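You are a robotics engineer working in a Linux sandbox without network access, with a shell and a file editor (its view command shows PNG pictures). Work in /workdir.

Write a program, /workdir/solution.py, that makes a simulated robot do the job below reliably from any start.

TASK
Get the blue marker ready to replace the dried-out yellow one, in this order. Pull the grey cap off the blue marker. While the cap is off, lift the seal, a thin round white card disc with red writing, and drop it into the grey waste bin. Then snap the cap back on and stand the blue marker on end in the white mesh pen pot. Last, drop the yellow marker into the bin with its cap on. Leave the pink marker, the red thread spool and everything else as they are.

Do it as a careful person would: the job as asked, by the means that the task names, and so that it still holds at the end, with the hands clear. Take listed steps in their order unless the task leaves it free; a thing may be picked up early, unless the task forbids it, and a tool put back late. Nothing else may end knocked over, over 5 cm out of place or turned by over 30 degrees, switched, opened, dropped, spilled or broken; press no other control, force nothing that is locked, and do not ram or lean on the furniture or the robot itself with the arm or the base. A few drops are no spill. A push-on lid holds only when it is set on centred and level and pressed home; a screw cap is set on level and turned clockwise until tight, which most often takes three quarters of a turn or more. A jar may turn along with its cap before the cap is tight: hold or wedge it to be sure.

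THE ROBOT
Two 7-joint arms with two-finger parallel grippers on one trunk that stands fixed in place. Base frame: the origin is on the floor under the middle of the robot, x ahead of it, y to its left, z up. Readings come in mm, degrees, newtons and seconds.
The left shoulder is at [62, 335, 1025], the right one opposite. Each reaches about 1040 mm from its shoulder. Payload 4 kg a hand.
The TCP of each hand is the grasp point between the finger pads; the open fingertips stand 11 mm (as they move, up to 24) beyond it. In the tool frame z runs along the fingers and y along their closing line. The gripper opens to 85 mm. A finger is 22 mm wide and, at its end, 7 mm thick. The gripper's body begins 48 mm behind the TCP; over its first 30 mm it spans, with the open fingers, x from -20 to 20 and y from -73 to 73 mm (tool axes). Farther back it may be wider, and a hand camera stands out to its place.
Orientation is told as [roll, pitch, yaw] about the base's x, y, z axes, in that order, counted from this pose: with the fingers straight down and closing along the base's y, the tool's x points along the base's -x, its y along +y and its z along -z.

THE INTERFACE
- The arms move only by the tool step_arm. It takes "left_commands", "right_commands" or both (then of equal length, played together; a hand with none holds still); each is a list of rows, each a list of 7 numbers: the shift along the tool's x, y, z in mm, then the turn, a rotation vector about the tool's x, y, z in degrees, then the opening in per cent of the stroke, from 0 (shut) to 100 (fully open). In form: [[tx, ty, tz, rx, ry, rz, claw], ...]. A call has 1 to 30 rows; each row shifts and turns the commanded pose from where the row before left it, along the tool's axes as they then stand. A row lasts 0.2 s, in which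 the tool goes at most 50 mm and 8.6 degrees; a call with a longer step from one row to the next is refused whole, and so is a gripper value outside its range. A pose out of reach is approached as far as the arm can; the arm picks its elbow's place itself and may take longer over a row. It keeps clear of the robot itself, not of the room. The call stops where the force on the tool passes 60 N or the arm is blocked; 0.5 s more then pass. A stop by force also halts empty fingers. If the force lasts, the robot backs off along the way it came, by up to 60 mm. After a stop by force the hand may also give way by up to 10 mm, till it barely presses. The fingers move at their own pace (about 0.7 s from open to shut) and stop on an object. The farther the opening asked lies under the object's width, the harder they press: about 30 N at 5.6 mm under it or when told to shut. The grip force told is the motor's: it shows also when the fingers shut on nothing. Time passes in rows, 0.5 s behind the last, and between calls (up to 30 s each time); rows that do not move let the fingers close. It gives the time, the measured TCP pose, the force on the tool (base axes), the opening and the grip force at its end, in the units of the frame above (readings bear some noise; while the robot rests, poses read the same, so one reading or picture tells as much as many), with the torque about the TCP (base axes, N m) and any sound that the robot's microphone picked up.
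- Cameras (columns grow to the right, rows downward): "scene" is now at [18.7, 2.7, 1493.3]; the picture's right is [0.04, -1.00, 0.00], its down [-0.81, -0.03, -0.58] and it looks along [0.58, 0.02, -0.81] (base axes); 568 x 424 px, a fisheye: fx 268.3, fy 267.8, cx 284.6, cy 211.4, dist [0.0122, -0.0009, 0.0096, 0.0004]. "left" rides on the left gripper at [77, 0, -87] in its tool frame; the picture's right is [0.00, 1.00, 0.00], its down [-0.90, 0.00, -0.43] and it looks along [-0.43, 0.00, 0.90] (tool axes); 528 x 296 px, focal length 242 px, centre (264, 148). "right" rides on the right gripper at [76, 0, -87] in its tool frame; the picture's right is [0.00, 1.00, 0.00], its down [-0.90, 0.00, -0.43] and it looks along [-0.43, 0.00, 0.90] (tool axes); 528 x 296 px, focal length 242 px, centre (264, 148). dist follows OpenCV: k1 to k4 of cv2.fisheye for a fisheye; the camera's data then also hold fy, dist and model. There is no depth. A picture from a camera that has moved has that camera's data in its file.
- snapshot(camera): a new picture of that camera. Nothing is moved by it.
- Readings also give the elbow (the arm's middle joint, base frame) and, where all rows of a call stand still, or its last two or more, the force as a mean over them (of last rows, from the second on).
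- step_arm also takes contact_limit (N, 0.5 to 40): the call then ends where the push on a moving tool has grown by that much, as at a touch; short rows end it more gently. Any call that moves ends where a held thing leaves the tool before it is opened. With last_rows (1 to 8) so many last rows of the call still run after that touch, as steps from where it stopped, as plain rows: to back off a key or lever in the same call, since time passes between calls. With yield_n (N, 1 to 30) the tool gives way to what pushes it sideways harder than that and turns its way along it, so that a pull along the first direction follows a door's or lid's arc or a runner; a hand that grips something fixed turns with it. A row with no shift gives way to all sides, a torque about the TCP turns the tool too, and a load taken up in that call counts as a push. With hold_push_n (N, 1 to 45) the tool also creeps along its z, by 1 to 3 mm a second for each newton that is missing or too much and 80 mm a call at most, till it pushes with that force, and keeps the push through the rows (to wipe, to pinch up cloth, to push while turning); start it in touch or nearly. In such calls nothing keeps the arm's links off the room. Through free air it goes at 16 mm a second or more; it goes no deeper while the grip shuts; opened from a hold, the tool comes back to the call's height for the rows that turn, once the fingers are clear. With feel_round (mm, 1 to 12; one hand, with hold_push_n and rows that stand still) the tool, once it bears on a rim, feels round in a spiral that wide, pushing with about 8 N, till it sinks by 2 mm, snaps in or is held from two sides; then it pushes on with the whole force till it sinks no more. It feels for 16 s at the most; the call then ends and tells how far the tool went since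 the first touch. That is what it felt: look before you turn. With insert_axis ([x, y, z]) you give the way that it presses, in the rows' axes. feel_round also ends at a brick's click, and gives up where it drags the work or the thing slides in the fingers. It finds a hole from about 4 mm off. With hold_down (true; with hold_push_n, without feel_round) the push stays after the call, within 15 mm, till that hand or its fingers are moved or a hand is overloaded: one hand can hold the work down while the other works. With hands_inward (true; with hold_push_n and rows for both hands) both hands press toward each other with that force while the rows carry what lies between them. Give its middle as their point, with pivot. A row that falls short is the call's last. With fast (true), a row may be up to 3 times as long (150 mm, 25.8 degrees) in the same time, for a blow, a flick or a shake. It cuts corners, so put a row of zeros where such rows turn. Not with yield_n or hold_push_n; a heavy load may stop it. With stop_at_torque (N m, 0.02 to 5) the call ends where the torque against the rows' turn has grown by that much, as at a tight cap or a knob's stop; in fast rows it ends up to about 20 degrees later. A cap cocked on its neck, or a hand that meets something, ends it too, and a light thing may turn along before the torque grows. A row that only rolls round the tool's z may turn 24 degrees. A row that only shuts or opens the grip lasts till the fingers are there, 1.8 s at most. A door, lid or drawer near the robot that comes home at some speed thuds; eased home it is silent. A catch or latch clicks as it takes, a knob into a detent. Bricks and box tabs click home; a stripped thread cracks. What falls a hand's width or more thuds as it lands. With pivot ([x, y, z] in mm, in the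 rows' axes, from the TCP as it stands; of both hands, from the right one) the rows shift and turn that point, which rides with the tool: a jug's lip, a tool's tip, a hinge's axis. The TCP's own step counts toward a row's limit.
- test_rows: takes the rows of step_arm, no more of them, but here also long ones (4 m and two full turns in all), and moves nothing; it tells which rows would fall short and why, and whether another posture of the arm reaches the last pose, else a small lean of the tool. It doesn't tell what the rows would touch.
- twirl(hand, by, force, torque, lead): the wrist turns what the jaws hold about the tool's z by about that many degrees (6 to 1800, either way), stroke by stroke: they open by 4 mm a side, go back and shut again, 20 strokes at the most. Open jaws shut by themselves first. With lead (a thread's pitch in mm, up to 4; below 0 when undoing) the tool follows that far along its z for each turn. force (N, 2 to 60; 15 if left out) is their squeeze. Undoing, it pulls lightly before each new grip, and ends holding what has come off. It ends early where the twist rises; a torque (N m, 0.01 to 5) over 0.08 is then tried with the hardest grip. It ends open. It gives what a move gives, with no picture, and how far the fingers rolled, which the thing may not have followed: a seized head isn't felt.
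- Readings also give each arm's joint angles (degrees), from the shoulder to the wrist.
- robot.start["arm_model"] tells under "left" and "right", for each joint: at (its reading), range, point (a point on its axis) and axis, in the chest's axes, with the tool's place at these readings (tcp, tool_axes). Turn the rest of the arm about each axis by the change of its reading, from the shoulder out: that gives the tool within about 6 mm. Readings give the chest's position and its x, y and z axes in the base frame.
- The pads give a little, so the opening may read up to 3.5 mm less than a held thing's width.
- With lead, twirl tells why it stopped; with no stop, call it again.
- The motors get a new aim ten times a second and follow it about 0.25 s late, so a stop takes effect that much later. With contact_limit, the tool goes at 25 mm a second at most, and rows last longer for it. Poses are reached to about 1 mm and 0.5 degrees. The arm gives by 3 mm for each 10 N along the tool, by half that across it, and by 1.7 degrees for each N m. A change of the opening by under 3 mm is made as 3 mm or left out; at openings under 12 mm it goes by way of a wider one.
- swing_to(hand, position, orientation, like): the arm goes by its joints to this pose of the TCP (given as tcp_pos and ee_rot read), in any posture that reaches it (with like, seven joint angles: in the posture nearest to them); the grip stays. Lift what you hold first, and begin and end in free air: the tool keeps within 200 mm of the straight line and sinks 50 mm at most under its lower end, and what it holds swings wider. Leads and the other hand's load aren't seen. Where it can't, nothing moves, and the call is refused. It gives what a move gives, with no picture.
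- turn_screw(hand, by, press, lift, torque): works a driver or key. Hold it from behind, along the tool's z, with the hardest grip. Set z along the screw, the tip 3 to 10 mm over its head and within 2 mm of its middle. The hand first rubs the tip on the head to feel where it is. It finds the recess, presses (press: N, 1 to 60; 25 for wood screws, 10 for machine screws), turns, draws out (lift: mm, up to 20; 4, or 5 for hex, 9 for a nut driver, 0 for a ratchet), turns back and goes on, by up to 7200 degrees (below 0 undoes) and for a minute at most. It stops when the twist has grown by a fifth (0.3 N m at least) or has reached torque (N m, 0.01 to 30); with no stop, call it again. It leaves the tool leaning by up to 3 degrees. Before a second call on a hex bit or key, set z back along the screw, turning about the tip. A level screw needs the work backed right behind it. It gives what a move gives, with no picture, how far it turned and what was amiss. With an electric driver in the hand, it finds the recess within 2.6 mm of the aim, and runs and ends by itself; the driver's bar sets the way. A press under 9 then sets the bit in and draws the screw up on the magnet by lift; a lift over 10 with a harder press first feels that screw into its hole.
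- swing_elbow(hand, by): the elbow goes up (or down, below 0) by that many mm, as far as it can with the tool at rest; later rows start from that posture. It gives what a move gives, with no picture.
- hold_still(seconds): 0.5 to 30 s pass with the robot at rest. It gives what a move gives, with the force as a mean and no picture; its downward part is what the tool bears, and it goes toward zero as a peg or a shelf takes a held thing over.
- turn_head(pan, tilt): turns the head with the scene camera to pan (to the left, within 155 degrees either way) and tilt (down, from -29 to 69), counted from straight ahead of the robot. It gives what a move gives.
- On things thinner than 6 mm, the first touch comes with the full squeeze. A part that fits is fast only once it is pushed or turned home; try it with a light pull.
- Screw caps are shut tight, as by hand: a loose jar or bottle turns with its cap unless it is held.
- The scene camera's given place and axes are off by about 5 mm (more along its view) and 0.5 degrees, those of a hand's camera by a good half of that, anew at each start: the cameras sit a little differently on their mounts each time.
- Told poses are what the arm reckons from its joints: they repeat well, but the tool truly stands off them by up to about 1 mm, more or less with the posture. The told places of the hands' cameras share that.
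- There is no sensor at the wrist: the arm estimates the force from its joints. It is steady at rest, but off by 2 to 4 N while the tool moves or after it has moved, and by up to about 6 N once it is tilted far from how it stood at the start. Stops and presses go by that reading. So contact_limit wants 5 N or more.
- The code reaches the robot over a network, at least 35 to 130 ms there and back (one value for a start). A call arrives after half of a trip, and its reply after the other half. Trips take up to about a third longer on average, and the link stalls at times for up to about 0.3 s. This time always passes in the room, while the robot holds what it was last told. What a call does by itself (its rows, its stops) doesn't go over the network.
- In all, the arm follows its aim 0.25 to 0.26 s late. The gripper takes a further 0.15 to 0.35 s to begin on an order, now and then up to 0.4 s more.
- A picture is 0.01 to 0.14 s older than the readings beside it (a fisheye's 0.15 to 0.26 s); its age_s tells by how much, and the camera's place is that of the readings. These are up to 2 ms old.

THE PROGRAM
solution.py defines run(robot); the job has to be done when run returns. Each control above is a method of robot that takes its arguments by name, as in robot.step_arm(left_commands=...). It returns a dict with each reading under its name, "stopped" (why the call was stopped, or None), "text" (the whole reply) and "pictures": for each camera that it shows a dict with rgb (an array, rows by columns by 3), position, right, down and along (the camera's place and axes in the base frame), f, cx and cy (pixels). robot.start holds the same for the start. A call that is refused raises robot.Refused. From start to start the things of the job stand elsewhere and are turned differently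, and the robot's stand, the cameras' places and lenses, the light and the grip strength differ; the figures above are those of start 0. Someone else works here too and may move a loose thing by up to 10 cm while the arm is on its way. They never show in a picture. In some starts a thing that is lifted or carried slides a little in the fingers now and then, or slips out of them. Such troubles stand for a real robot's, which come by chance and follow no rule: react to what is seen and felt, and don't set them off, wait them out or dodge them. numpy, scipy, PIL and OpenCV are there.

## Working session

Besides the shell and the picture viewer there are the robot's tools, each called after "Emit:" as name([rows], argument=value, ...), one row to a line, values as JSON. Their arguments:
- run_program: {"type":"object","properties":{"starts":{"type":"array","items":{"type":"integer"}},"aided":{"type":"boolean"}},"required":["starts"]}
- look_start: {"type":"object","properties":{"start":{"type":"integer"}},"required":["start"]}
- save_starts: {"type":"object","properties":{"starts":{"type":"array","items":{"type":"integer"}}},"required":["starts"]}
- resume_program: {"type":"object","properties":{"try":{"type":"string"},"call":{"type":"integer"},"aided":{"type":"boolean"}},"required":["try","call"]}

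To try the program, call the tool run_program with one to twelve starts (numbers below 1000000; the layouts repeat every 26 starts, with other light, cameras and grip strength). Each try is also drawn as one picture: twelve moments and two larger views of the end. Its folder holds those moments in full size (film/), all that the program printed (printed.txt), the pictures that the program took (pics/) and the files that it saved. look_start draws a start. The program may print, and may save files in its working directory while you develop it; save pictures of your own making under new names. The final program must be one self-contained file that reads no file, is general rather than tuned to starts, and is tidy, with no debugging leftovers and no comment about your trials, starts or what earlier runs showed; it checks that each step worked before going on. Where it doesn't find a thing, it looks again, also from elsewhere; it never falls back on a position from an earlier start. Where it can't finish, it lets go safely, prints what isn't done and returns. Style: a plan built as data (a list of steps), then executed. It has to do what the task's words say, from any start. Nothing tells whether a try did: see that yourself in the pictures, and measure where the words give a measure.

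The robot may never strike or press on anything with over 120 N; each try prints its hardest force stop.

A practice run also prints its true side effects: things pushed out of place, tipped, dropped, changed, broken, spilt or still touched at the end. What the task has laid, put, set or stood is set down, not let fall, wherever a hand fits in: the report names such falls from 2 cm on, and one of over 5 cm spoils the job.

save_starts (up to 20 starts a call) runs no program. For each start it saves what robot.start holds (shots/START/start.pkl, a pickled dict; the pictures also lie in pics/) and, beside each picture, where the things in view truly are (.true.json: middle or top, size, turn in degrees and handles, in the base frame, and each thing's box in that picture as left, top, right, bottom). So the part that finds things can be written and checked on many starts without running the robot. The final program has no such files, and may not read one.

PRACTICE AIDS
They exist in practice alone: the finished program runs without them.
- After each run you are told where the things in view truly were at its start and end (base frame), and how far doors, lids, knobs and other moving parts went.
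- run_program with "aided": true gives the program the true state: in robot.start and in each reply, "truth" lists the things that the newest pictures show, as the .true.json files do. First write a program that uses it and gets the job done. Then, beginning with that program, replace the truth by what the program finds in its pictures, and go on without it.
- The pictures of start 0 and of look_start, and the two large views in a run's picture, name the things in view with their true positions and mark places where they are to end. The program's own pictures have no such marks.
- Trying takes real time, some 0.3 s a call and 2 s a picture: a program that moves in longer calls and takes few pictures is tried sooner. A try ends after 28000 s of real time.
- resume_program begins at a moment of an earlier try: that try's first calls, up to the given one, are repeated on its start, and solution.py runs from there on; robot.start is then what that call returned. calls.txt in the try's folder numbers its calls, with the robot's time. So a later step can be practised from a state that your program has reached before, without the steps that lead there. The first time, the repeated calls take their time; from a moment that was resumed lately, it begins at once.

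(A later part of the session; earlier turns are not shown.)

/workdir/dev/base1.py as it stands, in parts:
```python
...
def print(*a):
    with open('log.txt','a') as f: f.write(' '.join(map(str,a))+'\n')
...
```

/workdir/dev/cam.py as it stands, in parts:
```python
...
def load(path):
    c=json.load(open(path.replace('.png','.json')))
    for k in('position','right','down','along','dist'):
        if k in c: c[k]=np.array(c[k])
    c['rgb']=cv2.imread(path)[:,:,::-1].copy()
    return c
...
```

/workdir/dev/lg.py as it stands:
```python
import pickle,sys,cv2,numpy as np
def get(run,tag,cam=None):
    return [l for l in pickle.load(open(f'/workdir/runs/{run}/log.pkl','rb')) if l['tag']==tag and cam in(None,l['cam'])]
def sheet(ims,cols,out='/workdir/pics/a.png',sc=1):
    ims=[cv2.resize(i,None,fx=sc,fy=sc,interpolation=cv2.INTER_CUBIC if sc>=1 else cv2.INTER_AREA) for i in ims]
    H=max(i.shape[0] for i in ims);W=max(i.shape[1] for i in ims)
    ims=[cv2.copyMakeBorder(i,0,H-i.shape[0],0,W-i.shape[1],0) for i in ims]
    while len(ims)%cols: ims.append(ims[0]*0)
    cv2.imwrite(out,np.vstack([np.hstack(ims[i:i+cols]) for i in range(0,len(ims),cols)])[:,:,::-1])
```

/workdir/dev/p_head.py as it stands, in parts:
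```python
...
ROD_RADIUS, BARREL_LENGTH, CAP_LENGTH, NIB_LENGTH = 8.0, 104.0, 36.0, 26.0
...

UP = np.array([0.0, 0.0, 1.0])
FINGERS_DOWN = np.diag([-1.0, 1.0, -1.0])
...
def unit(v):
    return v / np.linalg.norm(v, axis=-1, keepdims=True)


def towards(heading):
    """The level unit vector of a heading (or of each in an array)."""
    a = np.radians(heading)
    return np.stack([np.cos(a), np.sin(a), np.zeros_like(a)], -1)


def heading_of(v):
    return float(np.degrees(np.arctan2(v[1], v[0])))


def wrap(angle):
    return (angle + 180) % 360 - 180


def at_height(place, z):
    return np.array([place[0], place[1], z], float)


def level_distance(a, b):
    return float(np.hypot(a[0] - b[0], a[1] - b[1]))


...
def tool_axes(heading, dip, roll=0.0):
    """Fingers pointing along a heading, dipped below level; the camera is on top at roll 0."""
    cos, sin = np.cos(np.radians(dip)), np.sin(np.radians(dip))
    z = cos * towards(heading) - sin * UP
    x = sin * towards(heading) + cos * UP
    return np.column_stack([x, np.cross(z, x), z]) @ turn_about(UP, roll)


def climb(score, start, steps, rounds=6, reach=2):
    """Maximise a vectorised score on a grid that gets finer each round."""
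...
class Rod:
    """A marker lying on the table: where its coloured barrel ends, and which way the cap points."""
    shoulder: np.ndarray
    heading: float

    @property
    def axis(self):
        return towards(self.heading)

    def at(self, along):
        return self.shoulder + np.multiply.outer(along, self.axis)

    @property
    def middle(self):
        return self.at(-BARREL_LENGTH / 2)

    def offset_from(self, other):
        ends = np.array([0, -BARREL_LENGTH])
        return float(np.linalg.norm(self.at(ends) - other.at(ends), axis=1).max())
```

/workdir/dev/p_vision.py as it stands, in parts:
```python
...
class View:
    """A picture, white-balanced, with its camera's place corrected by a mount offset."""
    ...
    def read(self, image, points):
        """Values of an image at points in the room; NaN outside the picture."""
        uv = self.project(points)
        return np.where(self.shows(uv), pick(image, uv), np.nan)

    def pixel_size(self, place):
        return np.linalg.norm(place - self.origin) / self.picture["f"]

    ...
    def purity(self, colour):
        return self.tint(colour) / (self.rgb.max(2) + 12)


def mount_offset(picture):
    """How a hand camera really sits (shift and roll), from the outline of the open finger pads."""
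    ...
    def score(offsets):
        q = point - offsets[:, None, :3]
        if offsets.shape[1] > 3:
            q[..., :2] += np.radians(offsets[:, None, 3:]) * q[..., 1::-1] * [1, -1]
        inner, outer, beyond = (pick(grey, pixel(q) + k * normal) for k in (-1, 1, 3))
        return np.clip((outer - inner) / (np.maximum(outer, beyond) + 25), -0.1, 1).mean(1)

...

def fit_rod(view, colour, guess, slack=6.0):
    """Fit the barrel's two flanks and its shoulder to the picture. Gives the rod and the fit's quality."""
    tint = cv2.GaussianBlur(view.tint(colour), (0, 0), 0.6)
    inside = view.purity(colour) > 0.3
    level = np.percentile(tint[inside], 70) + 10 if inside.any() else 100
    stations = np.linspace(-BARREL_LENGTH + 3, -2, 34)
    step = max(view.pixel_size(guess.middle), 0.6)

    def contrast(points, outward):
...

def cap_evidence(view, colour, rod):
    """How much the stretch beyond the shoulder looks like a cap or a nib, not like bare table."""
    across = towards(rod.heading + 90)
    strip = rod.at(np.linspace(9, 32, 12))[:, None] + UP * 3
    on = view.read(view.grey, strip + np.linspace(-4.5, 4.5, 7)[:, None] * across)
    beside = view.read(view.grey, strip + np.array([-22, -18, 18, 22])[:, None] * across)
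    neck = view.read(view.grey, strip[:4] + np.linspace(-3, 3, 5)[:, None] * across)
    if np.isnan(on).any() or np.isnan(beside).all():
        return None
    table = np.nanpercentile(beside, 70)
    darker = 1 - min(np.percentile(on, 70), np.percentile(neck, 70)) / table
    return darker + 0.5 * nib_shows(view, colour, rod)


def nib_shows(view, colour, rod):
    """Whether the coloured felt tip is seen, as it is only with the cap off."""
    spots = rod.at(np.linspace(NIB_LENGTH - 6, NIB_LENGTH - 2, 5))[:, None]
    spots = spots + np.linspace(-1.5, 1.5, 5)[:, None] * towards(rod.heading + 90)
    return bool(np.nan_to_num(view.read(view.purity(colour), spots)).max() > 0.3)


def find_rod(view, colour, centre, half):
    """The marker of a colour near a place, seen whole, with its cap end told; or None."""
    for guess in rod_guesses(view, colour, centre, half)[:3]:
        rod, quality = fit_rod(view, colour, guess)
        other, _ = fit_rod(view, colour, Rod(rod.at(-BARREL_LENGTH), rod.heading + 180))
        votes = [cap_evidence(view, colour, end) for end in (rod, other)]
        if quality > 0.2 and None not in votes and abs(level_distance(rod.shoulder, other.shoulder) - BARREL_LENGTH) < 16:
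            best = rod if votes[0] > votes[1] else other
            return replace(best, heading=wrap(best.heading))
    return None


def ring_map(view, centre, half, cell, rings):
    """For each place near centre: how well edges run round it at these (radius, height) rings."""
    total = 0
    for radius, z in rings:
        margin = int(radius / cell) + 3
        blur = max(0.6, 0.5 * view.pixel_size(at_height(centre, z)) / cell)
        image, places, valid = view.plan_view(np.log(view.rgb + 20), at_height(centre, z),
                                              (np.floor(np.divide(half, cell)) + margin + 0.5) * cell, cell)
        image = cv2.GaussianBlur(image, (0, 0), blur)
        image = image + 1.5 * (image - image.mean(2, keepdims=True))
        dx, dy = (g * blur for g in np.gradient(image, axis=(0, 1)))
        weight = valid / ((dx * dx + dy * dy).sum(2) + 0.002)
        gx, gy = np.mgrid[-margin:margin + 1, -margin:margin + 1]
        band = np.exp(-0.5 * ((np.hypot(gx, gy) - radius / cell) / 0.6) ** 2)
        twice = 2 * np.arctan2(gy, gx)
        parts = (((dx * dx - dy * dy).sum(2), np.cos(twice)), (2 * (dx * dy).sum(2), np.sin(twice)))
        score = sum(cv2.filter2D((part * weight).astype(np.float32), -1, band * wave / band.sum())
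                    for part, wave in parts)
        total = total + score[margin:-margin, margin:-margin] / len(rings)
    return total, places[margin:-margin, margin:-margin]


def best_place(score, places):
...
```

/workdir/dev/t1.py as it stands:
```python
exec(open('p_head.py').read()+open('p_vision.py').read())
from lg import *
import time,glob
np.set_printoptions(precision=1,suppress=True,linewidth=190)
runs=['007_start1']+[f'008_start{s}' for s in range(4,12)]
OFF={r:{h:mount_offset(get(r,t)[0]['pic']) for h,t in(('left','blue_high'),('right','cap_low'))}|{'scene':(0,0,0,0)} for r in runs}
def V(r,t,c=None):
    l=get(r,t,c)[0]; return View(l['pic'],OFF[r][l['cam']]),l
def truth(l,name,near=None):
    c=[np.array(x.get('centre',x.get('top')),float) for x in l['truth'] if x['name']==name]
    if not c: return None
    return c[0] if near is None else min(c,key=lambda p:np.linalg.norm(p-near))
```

View /workdir/pics/a.png

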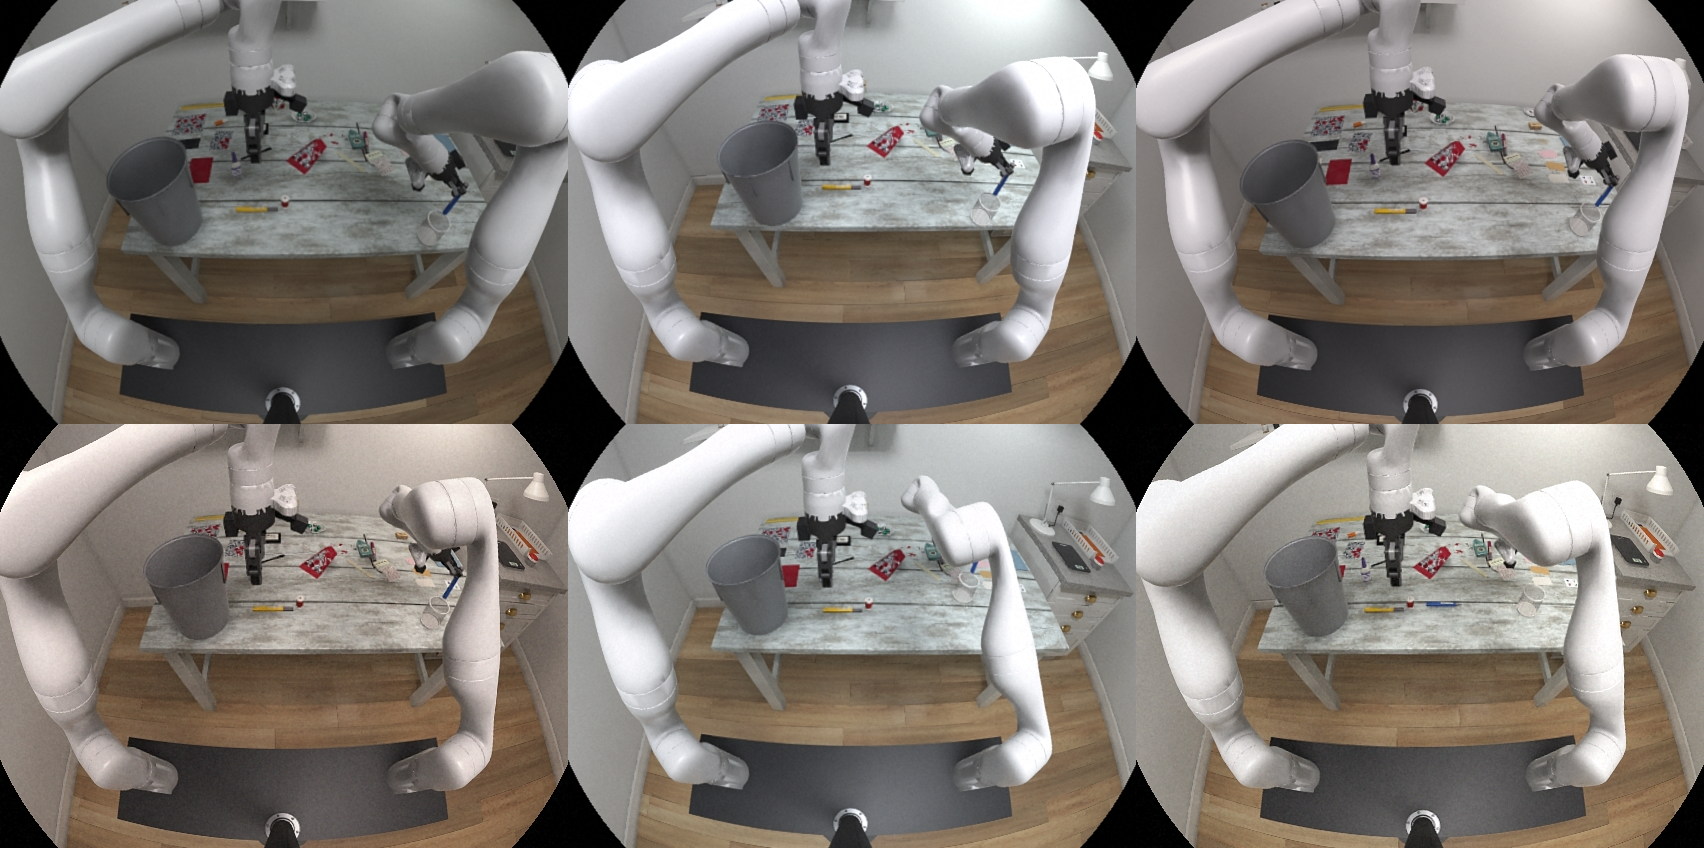

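```bash
cd /workdir/dev; cat > t3.py <<'E'
exec(open('t1.py').read())
st=pickle.load(open('../shots/0/start.pkl','rb'))
print(st['arm_model']['left']['range'],st['arm_model']['right']['range'])
for r in runs:
    out=[r[4:]]
    for t in('cap_low','pulled','before_snap','snapped'):
        v,l=V(r,t); T=l['T']['blue']
        rod,q=fit_rod(v,'blue',Rod(at_height(T,768)+[0,-39,0],-90))
        h=heading_of(v.tool_axes[:,0]); side=towards(h+90); fw=towards(h)
        out.append(f'{t} q{q:.2f} lat {(rod.at(10)-v.tcp)@side:5.2f} ang {wrap(rod.heading+180-h):4.1f} d {(rod.shoulder-v.tcp)@fw:.1f} nib {nib_shows(v,"blue",rod):d}')
    print(' | '.join(out))
for s in (2,3,20,24,25):
    import json
    j=json.load(open(sorted(glob.glob(f'../shots/{s}/pics/*scene.true.json'))[0]))
    j=j if isinstance(j,list) else j.get('things',j)
    print(s,[(x['name'],x.get('centre',x.get('top'))) for x in j if x['name'] in('pen pot','thread spool','waste bin')])
E
time python t3.py; ls ../runs/008_start8 ../runs/008_start8/pics | head -30; cat ../runs/008_start8/calls.txt | head -8; cat ../runs/008_start8/pics/002*.json | head -30
```

```text
[[-175.0, 175.0], [-126.0, 126.0], [-175.0, 175.0], [2.0, 145.0], [-175.0, 175.0], [-117.0, 117.0], [-175.0, 175.0]] [[-175.0, 175.0], [-126.0, 126.0], [-175.0, 175.0], [2.0, 145.0], [-175.0, 175.0], [-117.0, 117.0], [-175.0, 175.0]]
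start1 | cap_low q0.37 lat -0.37 ang  0.0 d 23.8 nib 0 | pulled q0.21 lat -0.44 ang  0.1 d 77.8 nib 1 | before_snap q0.28 lat  1.09 ang  0.2 d 59.6 nib 1 | snapped q0.35 lat -0.25 ang  0.5 d 23.6 nib 0
start4 | cap_low q0.40 lat  0.21 ang  0.2 d 24.6 nib 0 | pulled q0.24 lat  0.16 ang  0.4 d 77.0 nib 1 | before_snap q0.29 lat -0.45 ang  0.1 d 57.8 nib 1 | snapped q0.34 lat -0.17 ang -0.0 d 23.7 nib 0
start5 | cap_low q0.39 lat  0.31 ang  0.1 d 25.1 nib 0 | pulled q0.24 lat  1.06 ang -0.0 d 78.1 nib 1 | before_snap q0.30 lat  0.97 ang -0.2 d 60.6 nib 1 | snapped q0.36 lat -0.13 ang -0.1 d 24.4 nib 0
start6 | cap_low q0.38 lat -0.66 ang -0.1 d 24.7 nib 0 | pulled q0.25 lat -1.29 ang -0.0 d 78.0 nib 1 | before_snap q0.30 lat -0.48 ang -0.1 d 59.4 nib 1 | snapped q0.35 lat -0.36 ang -0.1 d 23.7 nib 0
start7 | cap_low q0.42 lat -0.27 ang -0.3 d 24.4 nib 0 | pulled q0.25 lat -0.64 ang  0.3 d 77.2 nib 1 | before_snap q0.32 lat -0.48 ang  0.3 d 58.5 nib 1 | snapped q0.38 lat -0.08 ang -0.0 d 24.1 nib 0
start8 | cap_low q0.38 lat -0.87 ang -0.4 d 24.3 nib 0 | pulled q0.23 lat  0.08 ang -0.1 d 77.5 nib 1 | before_snap q0.28 lat -1.85 ang  0.0 d 59.2 nib 1 | snapped q0.32 lat -1.98 ang  0.2 d 33.7 nib 0
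start9 | cap_low q0.38 lat -0.61 ang  0.4 d 24.6 nib 0 | pulled q0.24 lat -0.55 ang -0.1 d 77.3 nib 1 | before_snap q0.30 lat -0.63 ang  0.2 d 57.3 nib 1 | snapped q0.34 lat -0.34 ang -0.1 d 23.5 nib 0
start10 | cap_low q0.37 lat -0.21 ang  0.3 d 24.2 nib 0 | pulled q0.23 lat -1.83 ang  0.3 d 77.3 nib 1 | before_snap q0.30 lat -1.19 ang  0.1 d 57.2 nib 1 | snapped q0.34 lat -0.10 ang  0.1 d 24.3 nib 0
start11 | cap_low q0.36 lat -1.32 ang -0.4 d 24.0 nib 0 | pulled q0.22 lat -0.73 ang -0.1 d 76.5 nib 1 | before_snap q0.27 lat -1.38 ang -0.1 d 59.1 nib 1 | snapped q0.32 lat -0.02 ang -0.4 d 24.5 nib 0
2 [('pen pot', [620.0, -282.0, 764.0])]
3 [('pen pot', [683.0, -312.0, 764.0])]
20 [('pen pot', [628.0, -320.0, 764.0])]
24 [('pen pot', [553.0, -303.0, 764.0])]
25 [('pen pot', [675.0, -340.0, 764.0])]
../runs/008_start8:
calls.txt
film
film.png
log.pkl
log.txt
pics
printed.txt
solution.py

../runs/008_start8/pics:
000_left.json
000_left.png
000_right.json
000_right.png
000_scene.json
000_scene.png
005_scene.json
005_scene.png
006_left.json
006_left.png
007_right.json
007_right.png
010_left.json
010_left.png
013_left.json
013_left.png
020_right.json
020_right.png
027_right.json
1 1.3 s turn_head
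2 3.9 s swing_to
3 6.0 s swing_to
4 6.0 s snapshot
5 6.1 s snapshot
6 6.2 s snapshot
7 8.4 s step_arm
8 10.5 s step_arm
real	0m4.827s
user	0m4.567s
sys	0m0.350s
cat: '../runs/008_start8/pics/002*.json': No such file or directory
```

```bash
cd /workdir/dev; cat > t4.py <<'E'
exec(open('t1.py').read())
for r in runs[:6]:
    L=pickle.load(open(f'../runs/{r}/log.pkl','rb'))
    for h in('left','right'):
        d=[];a=[]
        for l in L:
            if l['cam']!=h: continue
            v=View(l['pic']); R=Rotation.from_euler('xyz',l['read'][h+'_ee_rot'],degrees=True).as_matrix()@FINGERS_DOWN
            d.append(R.T@(v.tcp-l['read'][h+'_tcp_pos'])); a.append(Rotation.from_matrix(R.T@v.tool_axes).as_rotvec(degrees=True))
        t=time.time(); o=mount_offset(get(r,'survey',h)[0]['pic'])
        print(r,h,np.round(np.mean(d,0),2).tolist(),np.round(np.std(d,0),2).tolist(),np.round(np.mean(a,0),2).tolist(),'survey',o,'close',OFF[r][h],round(time.time()-t,2))
z=[]
for s in range(26):
    st=pickle.load(open(f'../shots/{s}/start.pkl','rb')); z.append([*st['left_tcp_pos'],*st['right_tcp_pos']])
print(np.min(z,0),np.max(z,0))
sheet([get(r,t)[0]['pic']['rgb'] for r in runs[1:4] for t in('lifted','pot_after','bin_seal')],3)
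E
time python t4.py; cat ../runs/008_start10/log.txt | cut -c1-330 | grep -n -i "moved\|left the\|heard"
```

```text
007_start1 left [0.47, 0.39, 0.16] [0.33, 0.48, 0.4] [0.04, -0.05, -0.02] survey [-0.8  0.4 -4.6 -0.1] close [-0.9  0.3 -4.5 -0.2] 0.17
007_start1 right [0.61, -0.29, -0.17] [0.32, 0.48, 0.43] [-0.02, -0.02, -0.05] survey [ 0.7 -0.5  5.1  0.4] close [ 0.4 -0.7  5.4  0.1] 0.15
008_start4 left [-0.18, -0.32, 0.39] [0.5, 0.62, 0.3] [-0.0, 0.01, -0.04] survey [-0.3 -2.   3.6 -0.1] close [-0.3 -2.   3.7  0. ] 0.16
008_start4 right [-0.62, -0.67, -0.33] [0.58, 0.11, 0.64] [0.03, -0.02, -0.03] survey [-1.2  1.9  0.2 -0.3] close [-1.2  1.9  0.2 -0.3] 0.14
008_start5 left [-0.57, 0.19, -0.24] [0.28, 0.29, 0.29] [0.05, -0.07, 0.04] survey [ 1.3  3.6  1.9 -0.3] close [ 1.2  3.6  2.  -0.3] 0.13
008_start5 right [-0.12, 0.61, -0.24] [0.36, 0.31, 0.17] [0.02, 0.02, 0.03] survey [-2.   1.7  3.4  0. ] close [-2.   1.7  3.6  0. ] 0.14
008_start6 left [0.31, 0.27, 0.04] [0.47, 0.41, 0.44] [0.03, -0.05, 0.03] survey [-3.  -1.3  6.  -0.3] close [-3.1 -1.3  6.2 -0.3] 0.14
008_start6 right [0.75, -0.08, -0.04] [0.19, 0.42, 0.52] [-0.03, 0.02, 0.01] survey [-3.8 -2.4  0.6  0.3] close [-3.8 -2.3  0.7  0.3] 0.14
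008_start7 left [-0.61, -0.22, 0.29] [0.58, 0.52, 0.3] [0.01, -0.03, 0.02] survey [ 2.2  2.9  4.  -0.3] close [ 2.3  2.9  4.1 -0.2] 0.14
008_start7 right [-0.59, -0.06, -0.31] [0.42, 0.32, 0.53] [-0.0, -0.01, 0.03] survey [ 2.5 -0.8 -0.5 -0. ] close [ 2.4 -0.8 -0.4 -0. ] 0.15
008_start8 left [0.51, 0.51, 0.14] [0.25, 0.32, 0.49] [0.02, -0.02, -0.05] survey [ 2.2 -0.5  2.2 -0.2] close [ 2.2 -0.6  2.1 -0.1] 0.14
008_start8 right [0.56, -0.09, -0.11] [0.23, 0.36, 0.45] [-0.03, 0.01, -0.05] survey [ 0.8  3.4  1.7 -0.1] close [ 0.8  3.4  1.7 -0.1] 0.15
[ 311.8   62.7 1220.2  305.9 -219.3 1220.2] [ 370.8  210.2 1253.1  367.9  -79.2 1247.1]
14:pull r 25.7 [ 600.  -284.5  785.6] e [-0.3  0.4  0.8] 0.1 F [-1.8, 0.8, -2.2] w 15.1 33.8 q [-15  54  -2  83 -39  59 129]  ['heard: pop']
25:   MOVED seal [600. -60. 803.] -> [601. -60. 867.] -90.0 17
27: l 47.8 [ 552.  284. 1100.] e [-0.8 -0.5  0.9] 0.2 F [1.5, 0.0, -1.6] w 0.0 25.3 q [-15  29 -38  63  18  92  72] stopped in row 8 (left hand): the held thing left the tool; the commanded pose is now the measured one ['heard: thud', 'stopped in row 8 (left hand): the held thing left the tool; the commanded pose is now the measure
28:   MOVED bin [552. 284. 895.] -> [541. 317. 895.] 81.0 0
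42:push14 r 67.0 [ 601.  -249.5  785.6] e [ 0.9 -9.2  0.4] 0.7 F [-2.6, -9.8, -0.7] w 15.1 33.5 q [-13  54  -3  84 -39  56 127]  ['heard: snap']
49:   MOVED blue [ 601. -200.  768.] -> [ 601. -200.  798.] 48.0 90
50: r 76.5 [ 601.  -263.5 1015.6] e [ -0.4  -0.6 -98.2] 0.1 F [-1.7, 1.7, -3.2] w 0.0 26.9 q [-13  42  -2  79 -36  70 117] stopped in row 4 (right hand): the held thing left the tool; the commanded pose is now the measured one ['stopped in row 4 (right hand): the held thing left the tool; the commanded pose is now the measured one'
53:   MOVED blue [ 601. -200.  798.] -> [ 601. -209.  768.] -67.0 90
67:   MOVED yellow [580.  38. 768.] -> [ 541.  322. 1066.] -77.0 95
68:drop l 106.9 [ 541.  317. 1085.] e [ 0.4  0.1 -1.3] 0.2 F [1.1, 0.5, -0.7] w 85.2 0.1 q [-17  27 -32  69  14  88  78]  ['heard: thud']
69:   MOVED yellow [ 541.  322. 1066.] -> [545. 305. 772.] -90.0 90
real	0m8.071s
user	0m7.596s
sys	0m0.465s
```

View /workdir/pics/a.png

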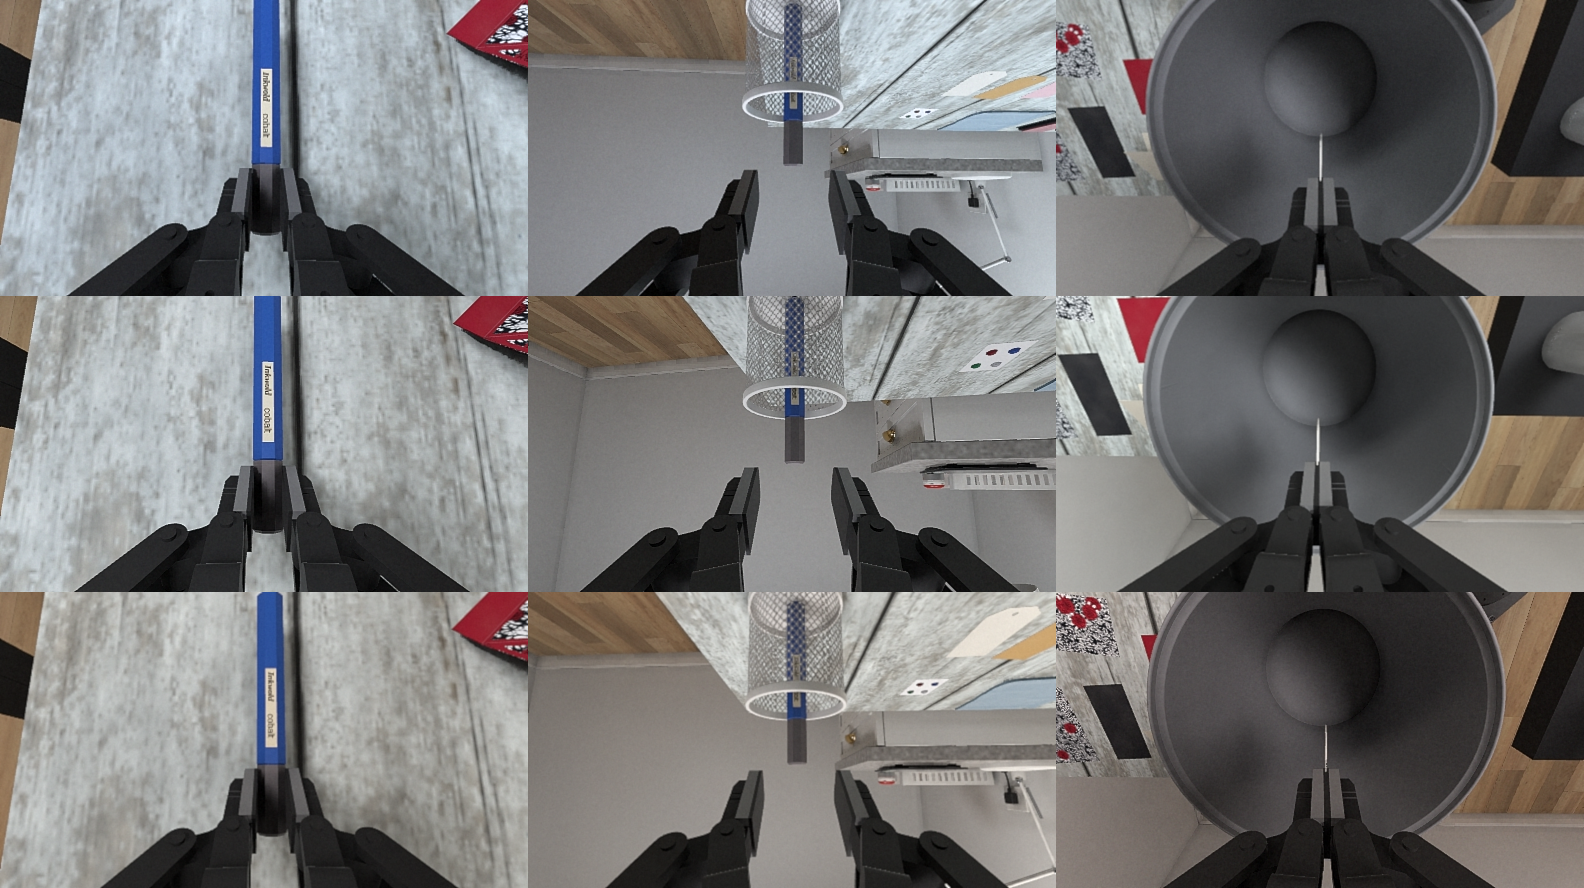

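```bash
cd /workdir/dev; python - <<'E'
s=open('p_vision.py').read()
a=s.index('def fit_rod('); b=s.index('def cap_evidence(')
s=s[:a]+'''class Outline:
    """Scores how sharply a colour ends along the outline of a supposed barrel."""
    STATIONS = np.linspace(-BARREL_LENGTH + 3, -2, 34)

    def __init__(self, view, colour, near):
        self.view, self.step = view, max(view.pixel_size(near), 0.6)
        tint, inside = cv2.GaussianBlur(view.tint(colour), (0, 0), 0.6), view.purity(colour) > 0.3
        self.tint = tint / (np.percentile(tint[inside], 70) + 10 if inside.any() else 100)

    def edge(self, points, outward):
        inner, outer = (self.view.read(self.tint, points + k * self.step * outward) for k in (-1, 1))
        return np.nan_to_num(inner - outer)

    def flanks(self, shoulders, axes, swell):
        """For each supposed barrel, the edges on its two sides, station by station."""
        line = shoulders[:, None] + axes[:, None] * self.STATIONS[:, None]
        side = unit(np.cross(axes[:, None], line - self.view.origin))
        radius = ROD_RADIUS + np.reshape(swell, (-1, 1, 1))
        return sum(self.edge(line + k * radius * side, k * side) for k in (-1, 1)) / 2


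def fit_rod(view, colour, guess, slack=6.0):
    """Fit a lying barrel's flanks and shoulder to the picture. Gives the rod and the fit's quality."""
    outline = Outline(view, colour, guess.middle)

    def flanks(shift, swing, swell=0.0):
        axes = towards(guess.heading + swing)
        middles = guess.middle + shift[:, None] * towards(guess.heading + 90)
        return outline.flanks(middles + axes * BARREL_LENGTH / 2, axes, swell)

    rough, _ = climb(lambda tries: flanks(*tries.T).mean(1), [0, 0], [slack / 8] * 2, rounds=2, reach=8)
    best, _ = climb(lambda tries: flanks(*tries.T).mean(1), [*rough, 0], [0.3] * 3, rounds=4)
    straightness = np.sort(flanks(*best[:, None])[0])[-10:].mean()
    heading = guess.heading + best[1]
    middle = guess.middle + best[0] * towards(guess.heading + 90)
    rod = Rod(middle + towards(heading) * BARREL_LENGTH / 2, wrap(heading))
    side = unit(np.cross(rod.axis, rod.shoulder - view.origin))
    facing = np.cross(side, rod.axis)
    facing *= np.sign(facing @ (view.origin - rod.shoulder))
    arc = ROD_RADIUS * towards(np.linspace(-50, 50, 9))[:, :2] @ np.array([facing, side])
    (along,), sharpness = climb(lambda tries: outline.edge(rod.at(tries[:, 0])[:, None] + arc, rod.axis).mean(1),
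                                [0], [slack / 12], rounds=4, reach=24)
    return Rod(rod.at(along), rod.heading), min(straightness, sharpness)


def droop_in_hand(view, colour, pivot, axis):
    """By how much a marker has swung about the pads, from how its barrel tapers in the picture.

    The pivot and the axis, as gripped, are in tool axes. Gives the angle and the fit's quality.
    """
    centre = view.tcp + view.tool_axes @ pivot
    outline = Outline(view, colour, centre)

    def flanks(tries):
        axes = Rotation.from_rotvec(tries[:, :1] * [0, 1, 0], degrees=True).apply(axis) @ view.tool_axes.T
        shoulders = centre - axes * CAP_LENGTH / 2 + tries[:, 1:2] * view.tool_axes[:, 1]
        return outline.flanks(shoulders, axes, tries[:, 2]).mean(1)

    (droop, _, _), quality = climb(flanks, [0, 0, 0], [4, 0.15, 0.15], rounds=4, reach=7)
    return droop, quality


'''+s[b:]
s=s.replace('''        rod, quality = fit_rod(view, colour, guess)
        other, _ = fit_rod(view, colour, Rod(rod.at(-BARREL_LENGTH), rod.heading + 180))
        votes = [cap_evidence(view, colour, end) for end in (rod, other)]
        if quality > 0.2 and None not in votes and abs(level_distance(rod.shoulder, other.shoulder) - BARREL_LENGTH) < 16:
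            best = rod if votes[0] > votes[1] else other
            return replace(best, heading=wrap(best.heading))
''','''        ends = [fit_rod(view, colour, end) for end in (guess, guess.reversed)]
        votes = [cap_evidence(view, colour, rod) for rod, _ in ends]
        length = level_distance(ends[0][0].shoulder, ends[1][0].shoulder)
        if None not in votes and abs(length - BARREL_LENGTH) < 14:
            rod, quality = ends[int(np.argmax(votes))]
            if quality > GOOD_FIT:
                return rod
''')
s=s.replace('''        score = sum(cv2.filter2D((part * weight).astype(np.float32), -1, band * wave / band.sum())
                    for part, wave in parts)
        total = total + score[margin:-margin, margin:-margin] / len(rings)
    return total, places[margin:-margin, margin:-margin]
''','''        score = sum(cv2.filter2D((part * weight).astype(np.float32), -1, band * wave / band.sum())
                    for part, wave in parts)
        seen = cv2.filter2D(valid.astype(np.float32), -1, band / band.sum())
        total = total * np.maximum(score / np.maximum(seen, 0.6), 0)[margin:-margin, margin:-margin]
    return total ** (1 / len(rings)), places[margin:-margin, margin:-margin]
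''').replace('    total = 0\n','    total = 1\n')
open('p_vision.py','w').write(s)
h=open('p_head.py').read()
h=h.replace('''    def offset_from(''','''    @property
    def reversed(self):
        return Rod(self.at(-BARREL_LENGTH), wrap(self.heading + 180))

    def offset_from(''').replace('UP = np.array','GOOD_FIT = 0.2\n\nUP = np.array')
open('p_head.py','w').write(h)
E
cat > t5.py <<'E'
exec(open('t1.py').read())
for r in runs:
    out=[r[4:]]
    for t,c,col in(('survey','scene','blue'),('survey','left','blue'),('survey','right','blue'),('blue_high',None,'blue'),('survey','scene','yellow'),('survey','left','yellow'),('yellow_high',None,'yellow')):
        v,l=V(r,t,c); T=l['T'][col]
        rod=find_rod(v,col,[580,-50,0],(250,620))
        out.append('None' if rod is None else f'{(rod.at(-39)-T)[:2]} {rod.heading:.0f} q{fit_rod(v,col,rod)[1]:.2f}')
    print(' | '.join(out))
for r in runs:
    out=[r[4:]]
    for t,col in(('blue_low','blue'),('cap_low','blue'),('pulled','blue'),('barrel_low','blue'),('before_snap','blue'),('snapped','blue'),('yellow_low','yellow')):
        v,l=V(r,t); T=l['T'][col]
        g=lambda d:fit_rod(v,col,Rod(at_height(T,768)+[0,-39,0]+d,-90))
        rod,q=g(0); out.append(f'{(rod.at(-39)-T)[:2]} q{q:.2f} bad {max(g(np.array(d))[1] for d in([0,25,0],[0,-25,0],[20,0,0],[-20,0,0])):.2f}')
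    print(' | '.join(out))
for r in runs:
    v,l=V(r,'lifted'); R=tool_axes(90,55); m=[x for x in l['truth'] if x['name'] in('marker','marker cap')]
    print(r,droop_in_hand(v,'blue',R.T@[0,5.5,-17.5],R.T@[0,-1,0]),[(x['centre'],x['tilt']) for x in m],v.tcp)
E
time python t5.py
```

```text
start1 | [2.7 7.9] -93 q0.36 | None | [-0.3  1.3] -89 q0.56 | [-0.3  0.3] -90 q0.52 | [4.2 6.4] -91 q1.05 | [2.1 1.9] -90 q1.67 | [-0.4 -0.2] -89 q1.20
start4 | [-3.9  9.5] -93 q0.41 | None | [-3.  -0.7] -89 q0.56 | [1.4 0.9] -90 q0.48 | [-1.7  3.8] -91 q0.99 | None | [0.6 0. ] -90 q1.28
start5 | [-7.5 -0.2] -94 q0.37 | None | [0.7 0.4] -90 q0.61 | [ 0.8 -1.3] -90 q0.48 | [-5.1 -0.3] -92 q1.19 | [-2.1 -1.5] -90 q1.59 | [ 0.6 -2.1] -90 q1.22
start6 | [8.5 1.8] -93 q0.40 | None | [-1.5  0.8] -91 q0.51 | [-0.4 -0.4] -90 q0.54 | [7.9 5.3] -93 q1.10 | [-1.3  1.6] -90 q1.66 | [-0.5 -1.1] -90 q1.34
start7 | [-1.6  3.6] -93 q0.36 | None | [ 1.6 -0.3] -89 q0.59 | [0.1 0.6] -90 q0.54 | [2.4 1.7] -93 q0.98 | [0.9 1. ] -90 q1.76 | [ 0.6 -0.2] -90 q1.40
start8 | [ 6.9 -5.5] -93 q0.44 | [-1.   2.1] -89 q0.63 | [-2.5 -0.7] -91 q0.56 | [-1.5  0.4] -90 q0.55 | [ 6.7 -3.1] -91 q1.05 | [-1.1  0.9] -90 q1.48 | [-1.2 -0.9] -90 q1.39
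start9 | [-3.8 -2.8] -93 q0.39 | None | [ 0.3 -0.3] -90 q0.53 | [-0.1 -0.6] -90 q0.52 | [-2.  -1.6] -93 q1.04 | [-0.1  0.9] -90 q1.73 | [-0.4 -0.4] -90 q1.26
start10 | [-5.4 -4.4] -93 q0.40 | None | [ 0.8 -3.7] -90 q0.50 | [0.8 0.9] -90 q0.50 | [-4.8 -6.4] -91 q1.02 | None | [0.8 0.5] -90 q1.26
start11 | [-5.  -3.6] -94 q0.40 | None | [-0.6  2.1] -90 q0.54 | [-1.8 -1.9] -90 q0.43 | [-1.7 -3. ] -92 q1.23 | None | [-0.5 -2.1] -90 q1.26
start1 | [-0.2  0.6] q0.48 bad 0.15 | [-0.2  1.3] q0.63 bad 0.27 | [-0.3 -0.1] q0.44 bad 0.11 | [0.4 0.8] q0.47 bad 0.14 | [-0.2  0.6] q0.52 bad 0.16 | [-0.7  1.1] q0.60 bad 0.23 | [ 0.1 -0.6] q1.30 bad 0.05
start4 | [0.5 1.9] q0.47 bad 0.15 | [-1.5 -1. ] q0.66 bad 0.21 | [-1.6 -1.7] q0.46 bad 0.15 | [1.2 1.6] q0.44 bad 0.14 | [-1.7 -1.3] q0.53 bad 0.18 | [-1.  -0.9] q0.61 bad 0.25 | [ 0.9 -0.1] q0.81 bad 0.24
start5 | [ 0.3 -0.4] q0.47 bad 0.15 | [-0.3  0.8] q0.66 bad 0.29 | [1.  0.7] q0.46 bad 0.14 | [ 0.5 -0.1] q0.44 bad 0.14 | [0.3 0.6] q0.50 bad 0.16 | [0.6 0.3] q0.61 bad 0.24 | [ 0.6 -1. ] q1.24 bad 0.06
start6 | [-0.4  0.2] q0.51 bad 0.18 | [0.5 1.6] q0.62 bad 0.22 | [ 0.6 -0.6] q0.47 bad 0.15 | [0.1 0.4] q0.49 bad 0.14 | [-0.5  0.6] q0.54 bad 0.18 | [0.1 0.6] q0.60 bad 0.21 | [-0.4 -0.7] q0.80 bad 0.15
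start7 | [0.4 1.1] q0.53 bad 0.14 | [ 0.3 -0.3] q0.68 bad 0.29 | [ 0.8 -1.5] q0.45 bad 0.13 | [0.6 1.9] q0.47 bad 0.14 | [ 0.1 -1.2] q0.55 bad 0.14 | [0.4 0. ] q0.61 bad 0.25 | [0.4 0. ] q1.24 bad 0.05
start8 | [-1.4  0.5] q0.53 bad 0.17 | [-0.7  1.1] q0.63 bad 0.26 | [-0.6  0.1] q0.43 bad 0.13 | [-1.4  0.2] q0.51 bad 0.16 | [0.3 0.5] q0.50 bad 0.18 | [-0.3  0.7] q0.57 bad 0.19 | [-1.4 -1.2] q1.37 bad 0.48
start9 | [-0.6 -0.1] q0.51 bad 0.15 | [-0.   0.2] q0.65 bad 0.21 | [ 0.1 -1.1] q0.47 bad 0.12 | [-0.1  0.1] q0.48 bad 0.11 | [-0.3 -0.5] q0.54 bad 0.11 | [-0.8  1. ] q0.60 bad 0.20 | [-0.1 -0.4] q0.86 bad 0.03
start10 | [0.7 0.9] q0.48 bad 0.15 | [-0.6 -1. ] q0.63 bad 0.22 | [-0.3 -3.3] q0.46 bad 0.12 | [1.4 1.3] q0.44 bad 0.12 | [-0.3 -2.7] q0.55 bad 0.16 | [-0.8 -0.9] q0.58 bad 0.19 | [ 1.  -0.2] q1.22 bad 0.33
start11 | [-2.1 -1.8] q0.43 bad 0.12 | [0.2 0.9] q0.59 bad 0.29 | [ 0.7 -0.7] q0.46 bad 0.14 | [-0.9 -1.7] q0.39 bad 0.10 | [ 0.6 -0.2] q0.49 bad 0.14 | [0.2 0.8] q0.53 bad 0.24 | [-0.7 -1.6] q0.73 bad 0.02
007_start1 (np.float64(-0.5), 0.41161131858825684) [([549.0, -153.0, 796.0], 90), ([550.0, -210.0, 797.0], 90), ([885.0, -359.0, 768.0], 90)] [ 549.2 -214.2  815.2]
008_start4 (np.float64(-0.5), 0.47691041231155396) [([650.0, -202.0, 798.0], 90), ([630.0, 38.0, 768.0], 90), ([650.0, -259.0, 799.0], 90), ([985.0, -409.0, 768.0], 90)] [ 648.6 -265.4  816.3]
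008_start5 (np.float64(-1.5), 0.47890496253967285) [([549.0, -153.0, 797.0], 90), ([549.0, -211.0, 797.0], 90), ([885.0, -359.0, 768.0], 90)] [ 549.6 -216.   816.1]
008_start6 (np.float64(1.0), 0.4325922429561615) [([650.0, -201.0, 797.0], 90), ([630.0, 38.0, 768.0], 90), ([650.0, -259.0, 798.0], 90), ([985.0, -409.0, 768.0], 90)] [ 650.  -263.3  815.8]
008_start7 (np.float64(1.5), 0.462907999753952) [([650.0, -202.0, 798.0], 90), ([630.0, 38.0, 768.0], 90), ([650.0, -259.0, 798.0], 90), ([985.0, -409.0, 768.0], 90)] [ 650.  -265.3  816.3]
008_start8 (np.float64(-14.5), 0.26125404238700867) [([652.0, -87.0, 782.0], 77), ([630.0, 138.0, 768.0], 90), ([650.0, -160.0, 798.0], 90), ([985.0, -309.0, 768.0], 90)] [ 650.2 -164.5  816.4]
008_start9 (np.float64(0.0), 0.41313445568084717) [([601.0, -201.0, 798.0], 90), ([601.0, -258.0, 798.0], 90), ([935.0, -409.0, 768.0], 90)] [ 600.1 -262.9  816.1]
008_start10 (np.float64(0.5), 0.3979812562465668) [([601.0, -200.0, 798.0], 90), ([601.0, -257.0, 798.0], 90), ([935.0, -409.0, 768.0], 90)] [ 600.3 -264.3  815.8]
008_start11 (np.float64(-1.5), 0.43016552925109863) [([551.0, -151.0, 798.0], 90), ([551.0, -209.0, 798.0], 90), ([885.0, -359.0, 768.0], 90)] [ 550.8 -214.   816.8]
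real	0m23.009s
user	0m21.892s
sys	0m0.812s
```

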